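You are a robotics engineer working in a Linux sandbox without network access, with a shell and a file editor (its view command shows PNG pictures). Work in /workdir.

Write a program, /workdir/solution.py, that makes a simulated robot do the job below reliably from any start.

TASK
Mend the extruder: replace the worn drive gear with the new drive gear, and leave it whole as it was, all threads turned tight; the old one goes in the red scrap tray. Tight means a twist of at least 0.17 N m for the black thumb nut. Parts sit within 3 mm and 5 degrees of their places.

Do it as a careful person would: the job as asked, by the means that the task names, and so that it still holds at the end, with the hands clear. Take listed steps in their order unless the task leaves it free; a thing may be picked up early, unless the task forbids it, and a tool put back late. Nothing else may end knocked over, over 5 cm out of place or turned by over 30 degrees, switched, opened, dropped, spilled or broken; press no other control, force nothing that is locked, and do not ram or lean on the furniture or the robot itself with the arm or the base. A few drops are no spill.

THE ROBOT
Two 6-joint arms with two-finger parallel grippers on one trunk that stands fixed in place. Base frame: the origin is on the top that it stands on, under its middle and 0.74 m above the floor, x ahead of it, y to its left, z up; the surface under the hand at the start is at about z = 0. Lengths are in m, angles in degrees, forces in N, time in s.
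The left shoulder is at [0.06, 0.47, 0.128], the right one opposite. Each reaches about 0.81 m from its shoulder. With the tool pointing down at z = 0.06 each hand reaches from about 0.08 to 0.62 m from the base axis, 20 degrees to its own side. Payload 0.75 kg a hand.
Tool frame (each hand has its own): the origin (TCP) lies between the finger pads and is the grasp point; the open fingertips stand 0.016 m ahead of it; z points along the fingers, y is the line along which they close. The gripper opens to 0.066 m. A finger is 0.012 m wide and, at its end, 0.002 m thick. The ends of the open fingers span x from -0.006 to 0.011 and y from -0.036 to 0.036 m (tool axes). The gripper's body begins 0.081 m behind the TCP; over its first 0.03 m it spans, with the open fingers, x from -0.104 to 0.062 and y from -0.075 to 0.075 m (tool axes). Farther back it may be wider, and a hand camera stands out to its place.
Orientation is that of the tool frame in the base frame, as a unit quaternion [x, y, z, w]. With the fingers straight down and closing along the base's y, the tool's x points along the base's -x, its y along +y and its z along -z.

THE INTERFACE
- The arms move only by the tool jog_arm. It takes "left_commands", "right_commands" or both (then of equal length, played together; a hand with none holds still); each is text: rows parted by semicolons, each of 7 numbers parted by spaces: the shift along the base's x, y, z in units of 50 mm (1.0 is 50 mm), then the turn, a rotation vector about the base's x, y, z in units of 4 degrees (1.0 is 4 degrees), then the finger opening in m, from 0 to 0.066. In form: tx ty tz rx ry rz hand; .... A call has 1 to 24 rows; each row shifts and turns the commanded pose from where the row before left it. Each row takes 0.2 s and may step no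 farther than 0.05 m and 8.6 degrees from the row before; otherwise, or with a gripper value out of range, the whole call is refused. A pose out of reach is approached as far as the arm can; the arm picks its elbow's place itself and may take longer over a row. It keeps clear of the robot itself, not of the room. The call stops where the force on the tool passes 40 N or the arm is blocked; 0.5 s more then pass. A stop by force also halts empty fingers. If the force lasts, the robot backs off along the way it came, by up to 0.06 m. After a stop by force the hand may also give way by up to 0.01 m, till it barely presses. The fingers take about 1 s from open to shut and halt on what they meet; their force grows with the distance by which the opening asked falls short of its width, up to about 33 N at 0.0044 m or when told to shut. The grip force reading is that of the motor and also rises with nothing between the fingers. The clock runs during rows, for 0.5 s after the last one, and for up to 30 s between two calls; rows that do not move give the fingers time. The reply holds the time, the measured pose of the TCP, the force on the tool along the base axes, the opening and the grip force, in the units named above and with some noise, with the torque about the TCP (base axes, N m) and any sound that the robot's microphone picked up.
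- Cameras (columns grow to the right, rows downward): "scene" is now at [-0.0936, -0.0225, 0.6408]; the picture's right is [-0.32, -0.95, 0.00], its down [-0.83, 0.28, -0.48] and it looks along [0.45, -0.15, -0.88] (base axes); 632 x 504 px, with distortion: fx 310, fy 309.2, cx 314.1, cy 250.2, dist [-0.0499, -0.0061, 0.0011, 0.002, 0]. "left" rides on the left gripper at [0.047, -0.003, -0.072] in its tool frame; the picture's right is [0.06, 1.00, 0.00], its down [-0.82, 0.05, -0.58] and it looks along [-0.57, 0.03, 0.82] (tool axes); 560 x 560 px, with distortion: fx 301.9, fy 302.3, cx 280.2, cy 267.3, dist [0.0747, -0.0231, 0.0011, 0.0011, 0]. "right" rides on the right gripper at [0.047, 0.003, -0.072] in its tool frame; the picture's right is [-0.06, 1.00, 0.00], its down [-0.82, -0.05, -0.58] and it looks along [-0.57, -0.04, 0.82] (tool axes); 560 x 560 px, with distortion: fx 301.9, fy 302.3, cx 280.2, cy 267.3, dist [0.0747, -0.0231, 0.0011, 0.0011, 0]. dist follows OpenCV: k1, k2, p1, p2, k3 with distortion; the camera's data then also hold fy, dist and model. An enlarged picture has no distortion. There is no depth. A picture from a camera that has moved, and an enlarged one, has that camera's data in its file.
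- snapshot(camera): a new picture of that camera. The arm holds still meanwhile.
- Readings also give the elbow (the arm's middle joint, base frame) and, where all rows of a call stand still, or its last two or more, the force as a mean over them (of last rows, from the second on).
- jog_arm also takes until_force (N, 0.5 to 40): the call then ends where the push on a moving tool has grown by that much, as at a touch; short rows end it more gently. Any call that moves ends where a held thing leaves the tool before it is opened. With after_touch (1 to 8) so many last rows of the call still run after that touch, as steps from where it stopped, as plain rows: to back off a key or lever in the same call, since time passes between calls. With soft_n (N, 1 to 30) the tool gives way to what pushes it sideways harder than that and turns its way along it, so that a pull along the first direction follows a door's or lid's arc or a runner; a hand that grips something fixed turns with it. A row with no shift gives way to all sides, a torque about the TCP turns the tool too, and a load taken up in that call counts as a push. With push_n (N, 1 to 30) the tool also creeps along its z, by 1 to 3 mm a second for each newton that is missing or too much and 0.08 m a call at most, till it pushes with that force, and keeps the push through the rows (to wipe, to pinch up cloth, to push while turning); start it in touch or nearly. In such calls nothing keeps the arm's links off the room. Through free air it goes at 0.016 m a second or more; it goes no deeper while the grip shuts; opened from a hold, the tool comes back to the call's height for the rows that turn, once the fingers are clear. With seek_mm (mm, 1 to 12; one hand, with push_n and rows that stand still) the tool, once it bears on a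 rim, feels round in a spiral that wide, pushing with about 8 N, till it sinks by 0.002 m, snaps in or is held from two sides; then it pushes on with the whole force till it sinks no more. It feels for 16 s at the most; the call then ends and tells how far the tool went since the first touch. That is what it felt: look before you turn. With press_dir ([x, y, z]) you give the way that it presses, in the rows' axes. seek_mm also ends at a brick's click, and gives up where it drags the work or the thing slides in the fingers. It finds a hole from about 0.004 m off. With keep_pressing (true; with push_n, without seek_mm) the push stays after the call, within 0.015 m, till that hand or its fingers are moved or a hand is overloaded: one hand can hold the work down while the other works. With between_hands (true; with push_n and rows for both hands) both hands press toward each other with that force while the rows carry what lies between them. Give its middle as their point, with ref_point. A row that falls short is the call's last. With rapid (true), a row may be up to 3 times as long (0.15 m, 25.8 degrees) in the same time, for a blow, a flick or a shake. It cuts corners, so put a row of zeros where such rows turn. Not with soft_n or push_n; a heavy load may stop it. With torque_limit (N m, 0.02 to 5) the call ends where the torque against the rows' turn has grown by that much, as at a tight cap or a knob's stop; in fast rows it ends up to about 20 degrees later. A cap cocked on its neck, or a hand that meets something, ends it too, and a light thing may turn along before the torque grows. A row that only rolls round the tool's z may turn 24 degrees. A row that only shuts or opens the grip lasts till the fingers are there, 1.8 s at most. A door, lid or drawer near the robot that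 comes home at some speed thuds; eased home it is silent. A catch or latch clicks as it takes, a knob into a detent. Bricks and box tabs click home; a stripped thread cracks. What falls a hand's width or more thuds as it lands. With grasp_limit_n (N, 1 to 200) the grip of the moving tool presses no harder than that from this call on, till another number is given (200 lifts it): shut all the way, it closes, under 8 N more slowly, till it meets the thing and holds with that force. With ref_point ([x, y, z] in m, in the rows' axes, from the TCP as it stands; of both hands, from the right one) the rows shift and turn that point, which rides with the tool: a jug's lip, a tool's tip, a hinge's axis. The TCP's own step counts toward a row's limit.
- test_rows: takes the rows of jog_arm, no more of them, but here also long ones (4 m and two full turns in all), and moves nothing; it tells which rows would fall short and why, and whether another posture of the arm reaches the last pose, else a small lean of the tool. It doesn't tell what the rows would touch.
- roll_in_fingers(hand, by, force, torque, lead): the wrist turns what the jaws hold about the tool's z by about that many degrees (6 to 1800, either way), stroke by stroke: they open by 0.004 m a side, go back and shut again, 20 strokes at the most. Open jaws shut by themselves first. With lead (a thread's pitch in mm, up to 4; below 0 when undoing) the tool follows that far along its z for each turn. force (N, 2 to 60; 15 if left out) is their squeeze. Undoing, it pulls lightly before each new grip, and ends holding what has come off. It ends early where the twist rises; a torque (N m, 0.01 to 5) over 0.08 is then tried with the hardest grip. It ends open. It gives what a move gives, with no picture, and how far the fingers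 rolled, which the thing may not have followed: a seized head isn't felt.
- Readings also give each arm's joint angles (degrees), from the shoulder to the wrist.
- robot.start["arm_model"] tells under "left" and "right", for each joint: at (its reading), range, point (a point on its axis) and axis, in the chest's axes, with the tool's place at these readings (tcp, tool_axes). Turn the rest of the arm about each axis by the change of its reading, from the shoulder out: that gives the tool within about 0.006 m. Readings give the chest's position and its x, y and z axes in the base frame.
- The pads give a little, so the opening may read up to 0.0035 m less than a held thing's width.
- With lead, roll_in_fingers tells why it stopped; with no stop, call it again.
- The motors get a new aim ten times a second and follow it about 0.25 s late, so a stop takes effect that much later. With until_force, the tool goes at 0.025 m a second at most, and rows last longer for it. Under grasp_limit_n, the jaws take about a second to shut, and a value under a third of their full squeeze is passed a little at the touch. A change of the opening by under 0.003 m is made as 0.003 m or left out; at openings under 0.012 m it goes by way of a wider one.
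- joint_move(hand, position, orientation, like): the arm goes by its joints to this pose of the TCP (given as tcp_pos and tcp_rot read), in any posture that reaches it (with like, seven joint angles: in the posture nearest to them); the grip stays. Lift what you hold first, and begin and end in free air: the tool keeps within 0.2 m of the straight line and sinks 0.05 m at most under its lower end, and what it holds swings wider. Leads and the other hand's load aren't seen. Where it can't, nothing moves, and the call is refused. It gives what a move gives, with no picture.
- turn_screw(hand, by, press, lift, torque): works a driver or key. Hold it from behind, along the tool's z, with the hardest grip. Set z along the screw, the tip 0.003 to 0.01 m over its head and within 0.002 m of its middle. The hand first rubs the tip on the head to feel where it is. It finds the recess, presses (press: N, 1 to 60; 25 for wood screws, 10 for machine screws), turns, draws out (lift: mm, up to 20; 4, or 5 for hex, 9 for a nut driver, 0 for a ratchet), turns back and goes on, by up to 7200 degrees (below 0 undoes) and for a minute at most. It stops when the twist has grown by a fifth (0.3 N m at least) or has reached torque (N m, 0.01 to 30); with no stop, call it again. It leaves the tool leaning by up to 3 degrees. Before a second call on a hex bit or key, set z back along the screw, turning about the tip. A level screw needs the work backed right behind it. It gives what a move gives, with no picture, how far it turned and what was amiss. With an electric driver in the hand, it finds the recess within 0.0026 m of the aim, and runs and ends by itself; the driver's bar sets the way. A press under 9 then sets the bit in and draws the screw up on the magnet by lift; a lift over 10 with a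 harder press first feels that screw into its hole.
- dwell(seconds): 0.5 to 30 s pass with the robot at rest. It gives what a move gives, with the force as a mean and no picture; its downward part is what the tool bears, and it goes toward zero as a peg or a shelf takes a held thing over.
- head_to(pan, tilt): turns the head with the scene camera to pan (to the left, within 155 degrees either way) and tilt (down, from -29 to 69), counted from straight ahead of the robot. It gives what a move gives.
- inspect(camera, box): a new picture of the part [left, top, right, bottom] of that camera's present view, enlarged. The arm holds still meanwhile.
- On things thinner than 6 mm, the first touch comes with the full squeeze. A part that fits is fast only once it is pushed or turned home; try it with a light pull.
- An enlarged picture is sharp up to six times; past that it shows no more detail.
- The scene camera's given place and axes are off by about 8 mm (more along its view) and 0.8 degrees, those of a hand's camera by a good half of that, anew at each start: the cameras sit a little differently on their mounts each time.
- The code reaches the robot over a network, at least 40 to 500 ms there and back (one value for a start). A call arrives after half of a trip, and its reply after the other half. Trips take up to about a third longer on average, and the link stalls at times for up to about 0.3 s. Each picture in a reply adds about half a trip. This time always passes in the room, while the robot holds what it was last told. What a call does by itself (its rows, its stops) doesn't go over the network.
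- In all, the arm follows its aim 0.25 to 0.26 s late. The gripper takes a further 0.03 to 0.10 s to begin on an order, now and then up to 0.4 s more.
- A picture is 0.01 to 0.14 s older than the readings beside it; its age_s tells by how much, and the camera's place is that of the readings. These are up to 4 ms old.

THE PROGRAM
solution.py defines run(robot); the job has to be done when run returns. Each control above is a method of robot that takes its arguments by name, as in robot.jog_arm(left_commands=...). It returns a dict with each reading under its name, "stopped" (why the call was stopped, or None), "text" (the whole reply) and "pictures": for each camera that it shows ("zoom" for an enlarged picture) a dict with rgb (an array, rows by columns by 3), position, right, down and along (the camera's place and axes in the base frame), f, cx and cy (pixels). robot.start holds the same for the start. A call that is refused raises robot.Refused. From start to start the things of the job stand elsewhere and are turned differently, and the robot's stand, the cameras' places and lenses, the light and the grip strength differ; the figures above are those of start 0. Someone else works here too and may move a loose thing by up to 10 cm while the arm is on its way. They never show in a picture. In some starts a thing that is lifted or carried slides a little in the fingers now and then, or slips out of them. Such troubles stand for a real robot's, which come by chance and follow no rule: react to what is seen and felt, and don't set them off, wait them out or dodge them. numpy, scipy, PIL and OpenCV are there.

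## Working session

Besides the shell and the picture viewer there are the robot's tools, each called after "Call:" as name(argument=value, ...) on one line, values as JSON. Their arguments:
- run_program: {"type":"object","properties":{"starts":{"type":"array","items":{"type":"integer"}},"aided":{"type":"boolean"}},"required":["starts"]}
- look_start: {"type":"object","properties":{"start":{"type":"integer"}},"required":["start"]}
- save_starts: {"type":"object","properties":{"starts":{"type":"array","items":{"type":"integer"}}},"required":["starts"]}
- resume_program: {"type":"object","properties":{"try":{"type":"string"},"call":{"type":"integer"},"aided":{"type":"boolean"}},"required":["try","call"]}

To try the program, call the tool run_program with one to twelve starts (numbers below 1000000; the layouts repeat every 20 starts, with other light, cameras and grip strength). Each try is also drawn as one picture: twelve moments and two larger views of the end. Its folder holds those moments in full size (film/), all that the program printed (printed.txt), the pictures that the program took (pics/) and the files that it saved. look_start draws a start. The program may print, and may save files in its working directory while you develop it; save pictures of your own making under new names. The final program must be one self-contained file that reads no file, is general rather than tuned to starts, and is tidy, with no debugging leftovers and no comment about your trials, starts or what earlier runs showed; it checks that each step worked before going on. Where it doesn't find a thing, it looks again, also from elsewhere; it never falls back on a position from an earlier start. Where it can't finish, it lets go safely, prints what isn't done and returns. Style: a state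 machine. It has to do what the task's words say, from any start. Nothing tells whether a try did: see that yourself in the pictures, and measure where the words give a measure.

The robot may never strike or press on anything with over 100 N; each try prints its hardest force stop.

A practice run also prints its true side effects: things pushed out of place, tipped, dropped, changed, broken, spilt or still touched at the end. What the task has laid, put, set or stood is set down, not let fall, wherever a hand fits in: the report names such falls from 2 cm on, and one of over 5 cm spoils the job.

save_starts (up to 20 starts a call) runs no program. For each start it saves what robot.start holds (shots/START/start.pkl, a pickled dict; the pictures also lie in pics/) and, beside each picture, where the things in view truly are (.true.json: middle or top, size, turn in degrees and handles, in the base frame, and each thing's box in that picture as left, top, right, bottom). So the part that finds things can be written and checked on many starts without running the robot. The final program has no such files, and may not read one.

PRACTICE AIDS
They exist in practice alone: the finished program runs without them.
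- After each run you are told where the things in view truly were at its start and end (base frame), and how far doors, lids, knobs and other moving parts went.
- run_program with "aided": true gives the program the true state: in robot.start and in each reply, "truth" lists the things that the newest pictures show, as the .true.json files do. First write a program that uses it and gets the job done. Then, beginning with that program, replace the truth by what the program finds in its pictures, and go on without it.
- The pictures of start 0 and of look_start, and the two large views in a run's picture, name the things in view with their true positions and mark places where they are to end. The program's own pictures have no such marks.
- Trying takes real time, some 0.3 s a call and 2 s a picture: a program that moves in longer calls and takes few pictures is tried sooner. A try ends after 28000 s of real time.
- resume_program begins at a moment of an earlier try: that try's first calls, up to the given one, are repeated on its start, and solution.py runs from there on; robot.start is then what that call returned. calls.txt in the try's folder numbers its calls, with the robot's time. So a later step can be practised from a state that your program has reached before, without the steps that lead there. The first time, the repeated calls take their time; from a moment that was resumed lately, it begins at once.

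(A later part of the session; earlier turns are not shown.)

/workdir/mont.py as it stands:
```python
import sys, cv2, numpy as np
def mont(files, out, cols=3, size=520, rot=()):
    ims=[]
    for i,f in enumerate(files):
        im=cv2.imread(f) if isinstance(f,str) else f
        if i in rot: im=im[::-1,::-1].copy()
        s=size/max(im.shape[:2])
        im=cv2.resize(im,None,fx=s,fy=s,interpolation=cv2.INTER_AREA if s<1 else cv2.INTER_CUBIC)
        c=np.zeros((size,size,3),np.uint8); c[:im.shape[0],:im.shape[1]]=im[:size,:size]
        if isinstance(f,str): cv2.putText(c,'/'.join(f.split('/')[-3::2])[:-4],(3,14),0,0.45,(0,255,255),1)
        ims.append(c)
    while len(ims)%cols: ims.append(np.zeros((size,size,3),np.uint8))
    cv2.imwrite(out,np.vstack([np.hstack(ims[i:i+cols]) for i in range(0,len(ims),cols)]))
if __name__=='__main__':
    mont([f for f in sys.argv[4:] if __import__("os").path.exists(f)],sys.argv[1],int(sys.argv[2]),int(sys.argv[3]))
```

Call:
run_program(starts=[100,101,102,103,104,105,106,107,108,109,110,111])

```text
start 100: the program ran to its end; ended at 790 s after 410 calls; force stops 0; side effects: none; picture: runs/066_start100/film.png
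truly, at the start (base frame, m): extruder middle [0.32, 0.005, 0.051], turned -112.0 degrees; new drive gear middle [0.305, 0.196, 0.016], turned -65.0 degrees; extruder cover middle [0.32, 0.005, 0.084], turned -112.0 degrees; black thumb nut middle [0.311, -0.017, 0.096], turned -112.0 degrees; scrap top [0.274, -0.19, 0.004], turned -75.0 degrees; red scrap tray middle [0.274, -0.19, 0.013], turned -75.0 degrees; blue parts tray middle [0.305, 0.196, 0.006], turned -65.0 degrees; extruder leaflet middle [0.529, 0.02, 0.133], turned -91.0 degrees; teal refill coil middle [0.5, 0.42, 0.018], turned -172.0 degrees
truly, at the end (base frame, m): extruder middle [0.317, 0.002, 0.051], turned -110.0 degrees; new drive gear middle [0.317, 0.002, 0.068], turned -66.0 degrees; extruder cover middle [0.317, 0.002, 0.084], turned -110.0 degrees; black thumb nut middle [0.308, -0.021, 0.096], turned -13.0 degrees; worn drive gear middle [0.272, -0.191, 0.014], turned -106.0 degrees; scrap top [0.274, -0.19, 0.004], turned -75.0 degrees; blue parts tray middle [0.305, 0.196, 0.006], turned -65.0 degrees; red scrap tray middle [0.274, -0.19, 0.013], turned -75.0 degrees; teal refill coil middle [0.5, 0.42, 0.018], turned -172.0 degrees; extruder leaflet middle [0.529, 0.02, 0.133], turned -91.0 degrees
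survey
unscrew
  the extruder is not where it was
regroup
survey
unscrew
park
take_off
park
take_off
scrap
pick_up
fit
pick_up
fit
pick_up
fit
tighten
  twist on the nut: 0.39 N m
check
the extruder is mended

start 101: the program ran to its end; ended at 766 s after 405 calls; force stops 0; side effects: none; picture: runs/066_start101/film.png
truly, at the start (base frame, m): extruder middle [0.238, 0.0, 0.051], turned -96.0 degrees; new drive gear middle [0.234, 0.17, 0.016], turned -86.0 degrees; extruder cover middle [0.238, 0.0, 0.084], turned -96.0 degrees; black thumb nut middle [0.236, -0.024, 0.096], turned -96.0 degrees; scrap top [0.24, -0.185, 0.004], turned -105.0 degrees; extruder leaflet middle [0.476, -0.073, 0.133], turned -90.0 degrees; blue parts tray middle [0.234, 0.17, 0.006], turned -86.0 degrees; red scrap tray middle [0.24, -0.185, 0.013], turned -105.0 degrees; teal refill coil middle [0.45, 0.42, 0.018], turned -172.0 degrees
truly, at the end (base frame, m): extruder middle [0.239, -0.002, 0.051], turned -97.0 degrees; new drive gear middle [0.239, -0.002, 0.068], turned -63.0 degrees; extruder cover middle [0.238, -0.001, 0.084], turned -97.0 degrees; black thumb nut middle [0.236, -0.025, 0.096], turned -36.0 degrees; worn drive gear middle [0.24, -0.185, 0.014], turned -104.0 degrees; scrap top [0.24, -0.184, 0.004], turned -105.0 degrees; red scrap tray middle [0.24, -0.184, 0.013], turned -105.0 degrees; teal refill coil middle [0.45, 0.42, 0.018], turned -172.0 degrees; blue parts tray middle [0.234, 0.17, 0.006], turned -86.0 degrees; extruder leaflet middle [0.476, -0.073, 0.133], turned -90.0 degrees
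survey
unscrew
park
take_off
park
take_off
scrap
pick_up
pick_up
fit
pick_up
fit
pick_up
fit
tighten
  twist on the nut: 0.38 N m
check
the extruder is mended

start 102: the program ran to its end; ended at 690 s after 398 calls; force stops 0; side effects: none; picture: runs/066_start102/film.png
truly, at the start (base frame, m): extruder middle [0.366, -0.007, 0.051], turned -63.0 degrees; new drive gear middle [0.348, 0.145, 0.016], turned -88.0 degrees; extruder cover middle [0.366, -0.007, 0.084], turned -63.0 degrees; black thumb nut middle [0.377, -0.028, 0.096], turned -63.0 degrees; worn drive gear middle [0.366, -0.007, 0.068], turned -63.0 degrees; scrap top [0.319, -0.178, 0.004], turned -84.0 degrees; red scrap tray middle [0.319, -0.178, 0.013], turned -84.0 degrees; blue parts tray middle [0.348, 0.145, 0.006], turned -88.0 degrees; extruder leaflet middle [0.581, -0.024, 0.133], turned -93.0 degrees; teal refill coil middle [0.55, 0.42, 0.018], turned -172.0 degrees
truly, at the end (base frame, m): extruder middle [0.364, -0.011, 0.051], turned -67.0 degrees; new drive gear middle [0.364, -0.011, 0.068], turned -53.0 degrees; extruder cover middle [0.365, -0.011, 0.084], turned -66.0 degrees; black thumb nut middle [0.374, -0.033, 0.096], turned -136.0 degrees; worn drive gear middle [0.319, -0.178, 0.014], turned -105.0 degrees; scrap top [0.319, -0.178, 0.004], turned -84.0 degrees; red scrap tray middle [0.319, -0.178, 0.013], turned -84.0 degrees; blue parts tray middle [0.348, 0.145, 0.006], turned -88.0 degrees; teal refill coil middle [0.55, 0.42, 0.018], turned -172.0 degrees; extruder leaflet middle [0.581, -0.024, 0.133], turned -93.0 degrees
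survey
unscrew
park
take_off
park
take_off
scrap
pick_up
fit
pick_up
fit
pick_up
fit
tighten
  twist on the nut: 0.40 N m
check
the extruder is mended

start 103: the program ran to its end; ended at 717 s after 423 calls; force stops 0; side effects: none; picture: runs/066_start103/film.png
truly, at the start (base frame, m): extruder middle [0.206, 0.026, 0.051], turned -148.0 degrees; new drive gear middle [0.25, 0.196, 0.016], turned -100.0 degrees; extruder cover middle [0.206, 0.026, 0.084], turned -148.0 degrees; black thumb nut middle [0.186, 0.014, 0.096], turned -148.0 degrees; scrap top [0.224, -0.176, 0.004], turned -67.0 degrees; extruder leaflet middle [0.458, -0.099, 0.133], turned -88.0 degrees; blue parts tray middle [0.25, 0.196, 0.006], turned -100.0 degrees; red scrap tray middle [0.224, -0.176, 0.013], turned -67.0 degrees; teal refill coil middle [0.45, 0.42, 0.018], turned -172.0 degrees
truly, at the end (base frame, m): extruder middle [0.204, 0.028, 0.051], turned -151.0 degrees; new drive gear middle [0.203, 0.028, 0.068], turned -91.0 degrees; extruder cover middle [0.203, 0.028, 0.084], turned -151.0 degrees; black thumb nut middle [0.183, 0.017, 0.096], turned 171.0 degrees; worn drive gear middle [0.224, -0.176, 0.014], turned -153.0 degrees; scrap top [0.224, -0.175, 0.004], turned -67.0 degrees; blue parts tray middle [0.25, 0.196, 0.006], turned -100.0 degrees; red scrap tray middle [0.224, -0.175, 0.013], turned -67.0 degrees; teal refill coil middle [0.45, 0.42, 0.018], turned -172.0 degrees; extruder leaflet middle [0.458, -0.099, 0.133], turned -88.0 degrees
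survey
unscrew
park
take_off
park
take_off
scrap
pick_up
fit
pick_up
fit
pick_up
fit
tighten
  twist on the nut: 0.38 N m
check
the extruder is mended

start 104: the program ran to its end; ended at 828 s after 388 calls; force stops 0; side effects: none; picture: runs/066_start104/film.png
truly, at the start (base frame, m): extruder middle [0.289, 0.04, 0.051], turned -96.0 degrees; new drive gear middle [0.231, 0.191, 0.016], turned -104.0 degrees; extruder cover middle [0.289, 0.04, 0.084], turned -96.0 degrees; black thumb nut middle [0.287, 0.016, 0.096], turned -96.0 degrees; scrap top [0.221, -0.168, 0.004], turned -84.0 degrees; extruder leaflet middle [0.483, -0.015, 0.133], turned -83.0 degrees; blue parts tray middle [0.231, 0.191, 0.006], turned -104.0 degrees; red scrap tray middle [0.221, -0.168, 0.013], turned -84.0 degrees; teal refill coil middle [0.45, 0.42, 0.018], turned -172.0 degrees
truly, at the end (base frame, m): extruder middle [0.284, 0.042, 0.051], turned -101.0 degrees; new drive gear middle [0.284, 0.042, 0.068], turned -58.0 degrees; extruder cover middle [0.284, 0.042, 0.084], turned -101.0 degrees; black thumb nut middle [0.279, 0.018, 0.096], turned -122.0 degrees; worn drive gear middle [0.222, -0.169, 0.014], turned -120.0 degrees; scrap top [0.221, -0.168, 0.004], turned -84.0 degrees; blue parts tray middle [0.232, 0.19, 0.006], turned -104.0 degrees; teal refill coil middle [0.45, 0.42, 0.018], turned -172.0 degrees; red scrap tray middle [0.221, -0.168, 0.013], turned -84.0 degrees; extruder leaflet middle [0.483, -0.015, 0.133], turned -83.0 degrees
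survey
unscrew
park
take_off
park
take_off
scrap
pick_up
fit
pick_up
fit
pick_up
fit
tighten
  twist on the nut: 0.38 N m
check
the extruder is mended

start 105: the program ran to its end; ended at 783 s after 418 calls; force stops 0; side effects: none; picture: runs/066_start105/film.png
truly, at the start (base frame, m): extruder middle [0.281, 0.001, 0.051], turned -47.0 degrees; new drive gear middle [0.273, 0.191, 0.016], turned -110.0 degrees; extruder cover middle [0.281, 0.001, 0.084], turned -47.0 degrees; black thumb nut middle [0.298, -0.016, 0.096], turned -47.0 degrees; scrap top [0.289, -0.216, 0.004], turned -88.0 degrees; red scrap tray middle [0.289, -0.216, 0.013], turned -88.0 degrees; extruder leaflet middle [0.539, -0.108, 0.133], turned -94.0 degrees; blue parts tray middle [0.273, 0.191, 0.006], turned -110.0 degrees
truly, at the end (base frame, m): extruder middle [0.28, -0.004, 0.051], turned -52.0 degrees; new drive gear middle [0.28, -0.004, 0.068], turned 37.0 degrees; extruder cover middle [0.28, -0.004, 0.084], turned -51.0 degrees; black thumb nut middle [0.295, -0.023, 0.096], turned 12.0 degrees; worn drive gear middle [0.289, -0.217, 0.014], turned -103.0 degrees; scrap top [0.289, -0.216, 0.004], turned -88.0 degrees; red scrap tray middle [0.289, -0.216, 0.013], turned -88.0 degrees; blue parts tray middle [0.273, 0.19, 0.006], turned -110.0 degrees; teal refill coil middle [0.5, 0.37, 0.018], turned -172.0 degrees; extruder leaflet middle [0.539, -0.108, 0.133], turned -94.0 degrees
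survey
unscrew
park
take_off
park
take_off
scrap
pick_up
fit
pick_up
fit
pick_up
fit
tighten
  twist on the nut: 0.40 N m
check
the extruder is mended

start 106: the program ran to its end; ended at 834 s after 396 calls; force stops 0; side effects: none; picture: runs/066_start106/film.png
truly, at the start (base frame, m): extruder middle [0.259, 0.061, 0.051], turned -62.0 degrees; new drive gear middle [0.302, 0.235, 0.016], turned -59.0 degrees; extruder cover middle [0.259, 0.061, 0.084], turned -62.0 degrees; black thumb nut middle [0.271, 0.04, 0.096], turned -62.0 degrees; scrap top [0.276, -0.123, 0.004], turned -111.0 degrees; extruder leaflet middle [0.513, 0.001, 0.133], turned -90.0 degrees; red scrap tray middle [0.276, -0.123, 0.013], turned -111.0 degrees; blue parts tray middle [0.302, 0.235, 0.006], turned -59.0 degrees; teal refill coil middle [0.5, 0.47, 0.018], turned -172.0 degrees
truly, at the end (base frame, m): extruder middle [0.259, 0.061, 0.051], turned -63.0 degrees; new drive gear middle [0.259, 0.061, 0.068], turned -11.0 degrees; extruder cover middle [0.259, 0.061, 0.084], turned -64.0 degrees; black thumb nut middle [0.27, 0.04, 0.096], turned -6.0 degrees; worn drive gear middle [0.276, -0.122, 0.014], turned -77.0 degrees; scrap top [0.276, -0.123, 0.004], turned -111.0 degrees; blue parts tray middle [0.302, 0.235, 0.006], turned -59.0 degrees; red scrap tray middle [0.276, -0.123, 0.013], turned -111.0 degrees; teal refill coil middle [0.5, 0.47, 0.018], turned -172.0 degrees; extruder leaflet middle [0.513, 0.001, 0.133], turned -90.0 degrees
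survey
unscrew
park
take_off
park
take_off
scrap
pick_up
fit
pick_up
fit
pick_up
fit
tighten
  twist on the nut: 0.38 N m
check
the extruder is mended

start 107: the program ran to its end; ended at 666 s after 400 calls; force stops 0; side effects: none; picture: runs/066_start107/film.png
truly, at the start (base frame, m): extruder middle [0.286, -0.042, 0.051], turned -124.0 degrees; new drive gear middle [0.299, 0.194, 0.016], turned -74.0 degrees; extruder cover middle [0.286, -0.042, 0.084], turned -124.0 degrees; black thumb nut middle [0.273, -0.062, 0.096], turned -124.0 degrees; scrap top [0.275, -0.232, 0.004], turned -100.0 degrees; red scrap tray middle [0.275, -0.232, 0.013], turned -100.0 degrees; blue parts tray middle [0.299, 0.194, 0.006], turned -74.0 degrees; extruder leaflet middle [0.527, -0.075, 0.133], turned -86.0 degrees; teal refill coil middle [0.5, 0.37, 0.018], turned -172.0 degrees
truly, at the end (base frame, m): extruder middle [0.284, -0.042, 0.051], turned -123.0 degrees; new drive gear middle [0.284, -0.042, 0.068], turned -54.0 degrees; extruder cover middle [0.283, -0.042, 0.084], turned -123.0 degrees; black thumb nut middle [0.271, -0.063, 0.096], turned 107.0 degrees; worn drive gear middle [0.275, -0.233, 0.014], turned -134.0 degrees; scrap top [0.275, -0.232, 0.004], turned -100.0 degrees; red scrap tray middle [0.275, -0.232, 0.013], turned -100.0 degrees; blue parts tray middle [0.299, 0.194, 0.006], turned -74.0 degrees; teal refill coil middle [0.5, 0.37, 0.018], turned -172.0 degrees; extruder leaflet middle [0.527, -0.075, 0.133], turned -86.0 degrees
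survey
unscrew
park
take_off
park
take_off
scrap
pick_up
pick_up
fit
pick_up
fit
pick_up
fit
tighten
  twist on the nut: 0.39 N m
check
the extruder is mended

start 108: the program ran to its end; ended at 757 s after 415 calls; force stops 0; side effects: none; picture: runs/066_start108/film.png
truly, at the start (base frame, m): extruder middle [0.309, -0.068, 0.051], turned -118.0 degrees; new drive gear middle [0.282, 0.184, 0.016], turned -81.0 degrees; extruder cover middle [0.309, -0.068, 0.084], turned -118.0 degrees; black thumb nut middle [0.298, -0.089, 0.096], turned -118.0 degrees; scrap top [0.294, -0.224, 0.004], turned -95.0 degrees; red scrap tray middle [0.294, -0.224, 0.013], turned -95.0 degrees; extruder leaflet middle [0.531, -0.121, 0.133], turned -91.0 degrees; blue parts tray middle [0.282, 0.184, 0.006], turned -81.0 degrees; teal refill coil middle [0.5, 0.37, 0.018], turned -172.0 degrees
truly, at the end (base frame, m): extruder middle [0.309, -0.068, 0.051], turned -118.0 degrees; new drive gear middle [0.308, -0.068, 0.068], turned -6.0 degrees; extruder cover middle [0.309, -0.069, 0.084], turned -118.0 degrees; black thumb nut middle [0.297, -0.089, 0.096], turned -8.0 degrees; worn drive gear middle [0.293, -0.226, 0.014], turned -134.0 degrees; scrap top [0.294, -0.224, 0.004], turned -95.0 degrees; red scrap tray middle [0.294, -0.224, 0.013], turned -95.0 degrees; blue parts tray middle [0.282, 0.184, 0.006], turned -81.0 degrees; teal refill coil middle [0.5, 0.37, 0.018], turned -172.0 degrees; extruder leaflet middle [0.531, -0.121, 0.133], turned -91.0 degrees
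survey
unscrew
park
take_off
park
take_off
scrap
pick_up
fit
pick_up
fit
pick_up
fit
tighten
  twist on the nut: 0.40 N m
check
the extruder is mended

start 109: the program ran to its end; ended at 1096 s after 695 calls; force stops 0; side effects: none; picture: runs/066_start109/film.png
truly, at the start (base frame, m): extruder middle [0.144, 0.003, 0.051], turned -136.0 degrees; new drive gear middle [0.223, 0.226, 0.016], turned -112.0 degrees; extruder cover middle [0.144, 0.003, 0.084], turned -136.0 degrees; black thumb nut middle [0.127, -0.013, 0.096], turned -136.0 degrees; scrap top [0.229, -0.192, 0.004], turned -90.0 degrees; extruder leaflet middle [0.482, 0.056, 0.133], turned -93.0 degrees; blue parts tray middle [0.223, 0.226, 0.006], turned -112.0 degrees; red scrap tray middle [0.229, -0.192, 0.013], turned -90.0 degrees; teal refill coil middle [0.45, 0.42, 0.018], turned -172.0 degrees
truly, at the end (base frame, m): extruder middle [0.143, -0.005, 0.051], turned -130.0 degrees; extruder cover middle [0.143, -0.006, 0.084], turned 50.0 degrees; black thumb nut middle [0.127, -0.023, 0.096], turned 175.0 degrees; worn drive gear middle [0.228, -0.192, 0.014], turned -154.0 degrees; scrap top [0.229, -0.192, 0.004], turned -90.0 degrees; blue parts tray middle [0.224, 0.225, 0.006], turned -112.0 degrees; red scrap tray middle [0.229, -0.192, 0.013], turned -90.0 degrees; teal refill coil middle [0.45, 0.42, 0.018], turned -172.0 degrees; extruder leaflet middle [0.482, 0.056, 0.133], turned -93.0 degrees
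survey
unscrew
park
take_off
park
take_off
scrap
pick_up
pick_up
fit
pick_up
fit
  the right arm was stopped: stopped in row 10 (right hand): the held thing left the tool; the commanded pose is now the measured one
regroup
  the cover is missing
survey
search
pick_up
fit
pick_up
fit
tighten
  twist on the nut: 0.41 N m
check
the extruder is mended

start 110: the program ran to its end; ended at 715 s after 399 calls; force stops 0; side effects: none; picture: runs/066_start110/film.png
truly, at the start (base frame, m): extruder middle [0.266, -0.017, 0.051], turned -138.0 degrees; new drive gear middle [0.288, 0.181, 0.016], turned -89.0 degrees; extruder cover middle [0.266, -0.017, 0.084], turned -138.0 degrees; black thumb nut middle [0.248, -0.033, 0.096], turned -138.0 degrees; scrap top [0.279, -0.228, 0.004], turned -60.0 degrees; blue parts tray middle [0.288, 0.181, 0.006], turned -89.0 degrees; red scrap tray middle [0.279, -0.228, 0.013], turned -60.0 degrees; extruder leaflet middle [0.525, -0.134, 0.133], turned -84.0 degrees; teal refill coil middle [0.5, 0.37, 0.018], turned -172.0 degrees
truly, at the end (base frame, m): extruder middle [0.262, -0.019, 0.051], turned -135.0 degrees; new drive gear middle [0.262, -0.019, 0.068], turned -59.0 degrees; extruder cover middle [0.262, -0.019, 0.084], turned -135.0 degrees; black thumb nut middle [0.245, -0.036, 0.096], turned -148.0 degrees; worn drive gear middle [0.28, -0.227, 0.014], turned -148.0 degrees; scrap top [0.279, -0.228, 0.004], turned -60.0 degrees; red scrap tray middle [0.279, -0.228, 0.013], turned -60.0 degrees; blue parts tray middle [0.29, 0.18, 0.006], turned -89.0 degrees; teal refill coil middle [0.5, 0.37, 0.018], turned -172.0 degrees; extruder leaflet middle [0.525, -0.134, 0.133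], turned -84.0 degrees
survey
unscrew
park
take_off
park
take_off
scrap
pick_up
fit
pick_up
fit
pick_up
fit
tighten
  twist on the nut: 0.42 N m
check
the extruder is mended

start 111: the program ran to its end; ended at 710 s after 417 calls; force stops 0; side effects: none; picture: runs/066_start111/film.png
truly, at the start (base frame, m): extruder middle [0.289, 0.093, 0.051], turned -81.0 degrees; new drive gear middle [0.255, 0.25, 0.016], turned -96.0 degrees; extruder cover middle [0.289, 0.093, 0.084], turned -81.0 degrees; black thumb nut middle [0.293, 0.07, 0.096], turned -81.0 degrees; scrap top [0.219, -0.136, 0.004], turned -96.0 degrees; extruder leaflet middle [0.487, 0.078, 0.133], turned -85.0 degrees; red scrap tray middle [0.219, -0.136, 0.013], turned -96.0 degrees; blue parts tray middle [0.255, 0.25, 0.006], turned -96.0 degrees; teal refill coil middle [0.45, 0.47, 0.018], turned -172.0 degrees
truly, at the end (base frame, m): extruder middle [0.288, 0.094, 0.051], turned -82.0 degrees; new drive gear middle [0.288, 0.094, 0.068], turned -58.0 degrees; extruder cover middle [0.289, 0.093, 0.084], turned -82.0 degrees; black thumb nut middle [0.291, 0.07, 0.096], turned -56.0 degrees; worn drive gear middle [0.22, -0.134, 0.014], turned -54.0 degrees; scrap top [0.219, -0.136, 0.004], turned -96.0 degrees; blue parts tray middle [0.255, 0.249, 0.006], turned -96.0 degrees; teal refill coil middle [0.45, 0.47, 0.018], turned -172.0 degrees; red scrap tray middle [0.219, -0.136, 0.013], turned -96.0 degrees; extruder leaflet middle [0.487, 0.078, 0.133], turned -85.0 degrees
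survey
unscrew
park
take_off
park
take_off
scrap
pick_up
fit
pick_up
fit
pick_up
fit
tighten
  twist on the nut: 0.42 N m
check
the extruder is mended
```

```bash
cd /workdir; md5sum solution.py; ls runs/066_start109 runs/066_start109/film; ls runs/066_start109/pics | wc -l; ls runs/066_start109/pics | tail -12; cat start0/pics/000_scene.json | head -40; ls shots | head -30
```

```text
04e729c7ef5be8e713b714c7d9f98921  solution.py
runs/066_start109:
calls.txt
film
film.png
pics
printed.txt
solution.py

runs/066_start109/film:
00_0s.png
01_35s.png
02_79s.png
03_114s.png
04_179s.png
05_249s.png
06_380s.png
07_526s.png
08_653s.png
09_760s.png
10_938s.png
11_1096s.png
254
715_zoom.json
715_zoom.png
724_zoom.json
724_zoom.png
731_zoom.json
731_zoom.png
740_zoom.json
740_zoom.png
750_zoom.json
750_zoom.png
753_zoom.json
753_zoom.png
{"position": [-0.0936, -0.0225, 0.6408], "right": [-0.321, -0.9471, 0.0], "down": [-0.8314, 0.2818, -0.479], "along": [0.4536, -0.1537, -0.8778], "f": 310.0, "cx": 314.1, "cy": 250.2, "fy": 309.2, "dist": [-0.0499, -0.0061, 0.0011, 0.002, 0], "model": "radial", "age_s": 0.107}0
1
10
11
12
13
14
15
16
17
18
19
2
3
4
5
6
7
8
9
```

View /workdir/runs/066_start109/film.png

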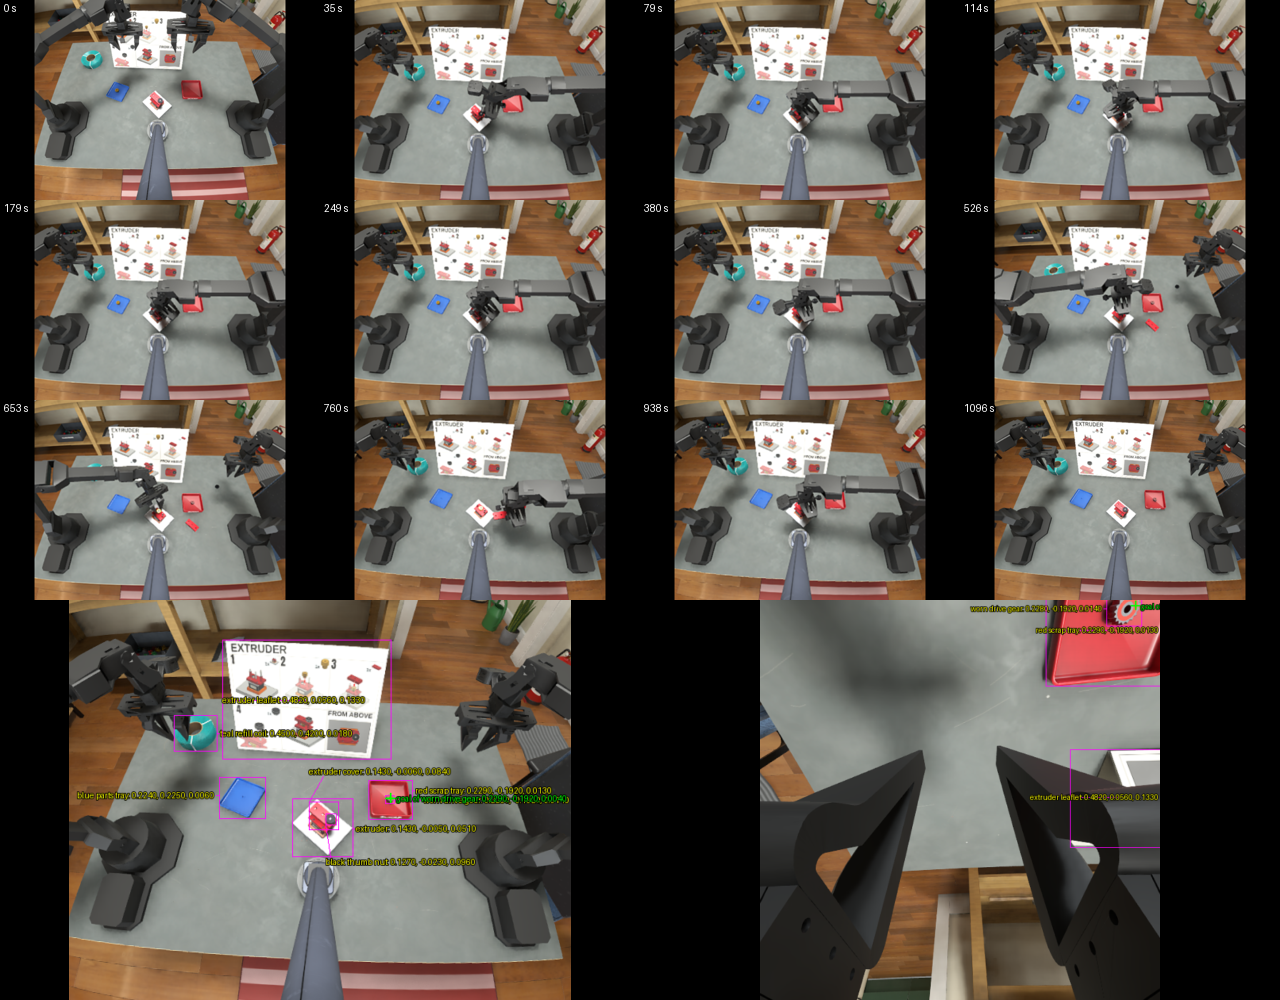

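```bash
cd /workdir; ls runs/066_start109/pics/*.png | xargs -n1 basename | tr '\n' ' '; echo; grep -n -i "left the tool" -B1 runs/066_start109/calls.txt | cut -c1-200 | head; grep -n inspect runs/066_start109/calls.txt | sed -n '70,100p' | cut -c1-130
```

```text
000_left.png 000_right.png 000_scene.png 005_scene.png 006_zoom.png 009_zoom.png 012_zoom.png 015_zoom.png 021_zoom.png 022_zoom.png 028_zoom.png 031_zoom.png 036_zoom.png 049_zoom.png 059_zoom.png 072_zoom.png 081_zoom.png 089_zoom.png 097_zoom.png 109_zoom.png 118_zoom.png 127_zoom.png 138_zoom.png 147_zoom.png 157_zoom.png 168_zoom.png 177_zoom.png 186_zoom.png 196_zoom.png 205_zoom.png 215_zoom.png 225_zoom.png 236_zoom.png 245_zoom.png 255_zoom.png 263_zoom.png 271_zoom.png 276_zoom.png 281_zoom.png 291_zoom.png 296_zoom.png 302_zoom.png 310_zoom.png 318_zoom.png 323_zoom.png 333_zoom.png 340_zoom.png 342_zoom.png 343_zoom.png 346_zoom.png 355_zoom.png 358_zoom.png 360_zoom.png 375_zoom.png 376_zoom.png 380_zoom.png 388_zoom.png 391_zoom.png 393_zoom.png 405_zoom.png 406_zoom.png 409_zoom.png 412_zoom.png 420_zoom.png 423_zoom.png 427_zoom.png 430_zoom.png 434_zoom.png 437_zoom.png 438_zoom.png 441_zoom.png 444_zoom.png 448_zoom.png 457_zoom.png 460_zoom.png 464_zoom.png 468_zoom.png 471_zoom.png 472_zoom.png 474_zoom.png 484_zoom.png 496_zoom.png 504_zoom.png 528_zoom.png 531_zoom.png 534_zoom.png 538_zoom.png 544_scene.png 545_zoom.png 547_zoom.png 551_zoom.png 552_zoom.png 555_zoom.png 558_zoom.png 561_zoom.png 567_zoom.png 568_zoom.png 570_zoom.png 571_zoom.png 579_zoom.png 591_zoom.png 593_zoom.png 600_zoom.png 603_zoom.png 608_zoom.png 609_zoom.png 611_zoom.png 621_zoom.png 628_zoom.png 630_zoom.png 633_zoom.png 638_zoom.png 645_zoom.png 653_zoom.png 661_zoom.png 669_zoom.png 676_zoom.png 685_zoom.png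 693_zoom.png 701_zoom.png 708_zoom.png 715_zoom.png 724_zoom.png 731_zoom.png 740_zoom.png 750_zoom.png 753_zoom.png 
409:409 577.1 s inspect
412:412 583.2 s inspect
415:415 587.0 s inspect
419:419 591.5 s inspect
422:422 597.6 s inspect
423:423 597.9 s inspect
425:425 601.0 s inspect
435:435 616.2 s inspect
446:446 632.7 s inspect
454:454 643.7 s inspect
476:476 690.9 s inspect
479:479 700.6 s inspect
482:482 704.3 s inspect
486:486 708.9 s inspect
493:493 719.6 s inspect
495:495 726.1 s inspect
499:499 738.8 s inspect
500:500 739.5 s inspect
503:503 750.2 s inspect
506:506 753.7 s inspect
509:509 756.9 s inspect
514:514 772.3 s inspect
515:515 772.7 s inspect
517:517 776.3 s inspect
518:518 776.5 s inspect
526:526 787.1 s inspect
537:537 810.7 s inspect
539:539 818.4 s inspect
546:546 827.5 s inspect
549:549 830.5 s inspect
553:553 844.0 s inspect
```

```bash
cd /workdir; P=runs/066_start109/pics; python3 mont.py tmp/m.png 4 380 $P/012_zoom.png $P/015_zoom.png $P/021_zoom.png $P/531_zoom.png $P/538_zoom.png $P/552_zoom.png $P/558_zoom.png $P/567_zoom.png $P/571_zoom.png $P/593_zoom.png $P/750_zoom.png $P/753_zoom.png
```

```text
(no output)
```

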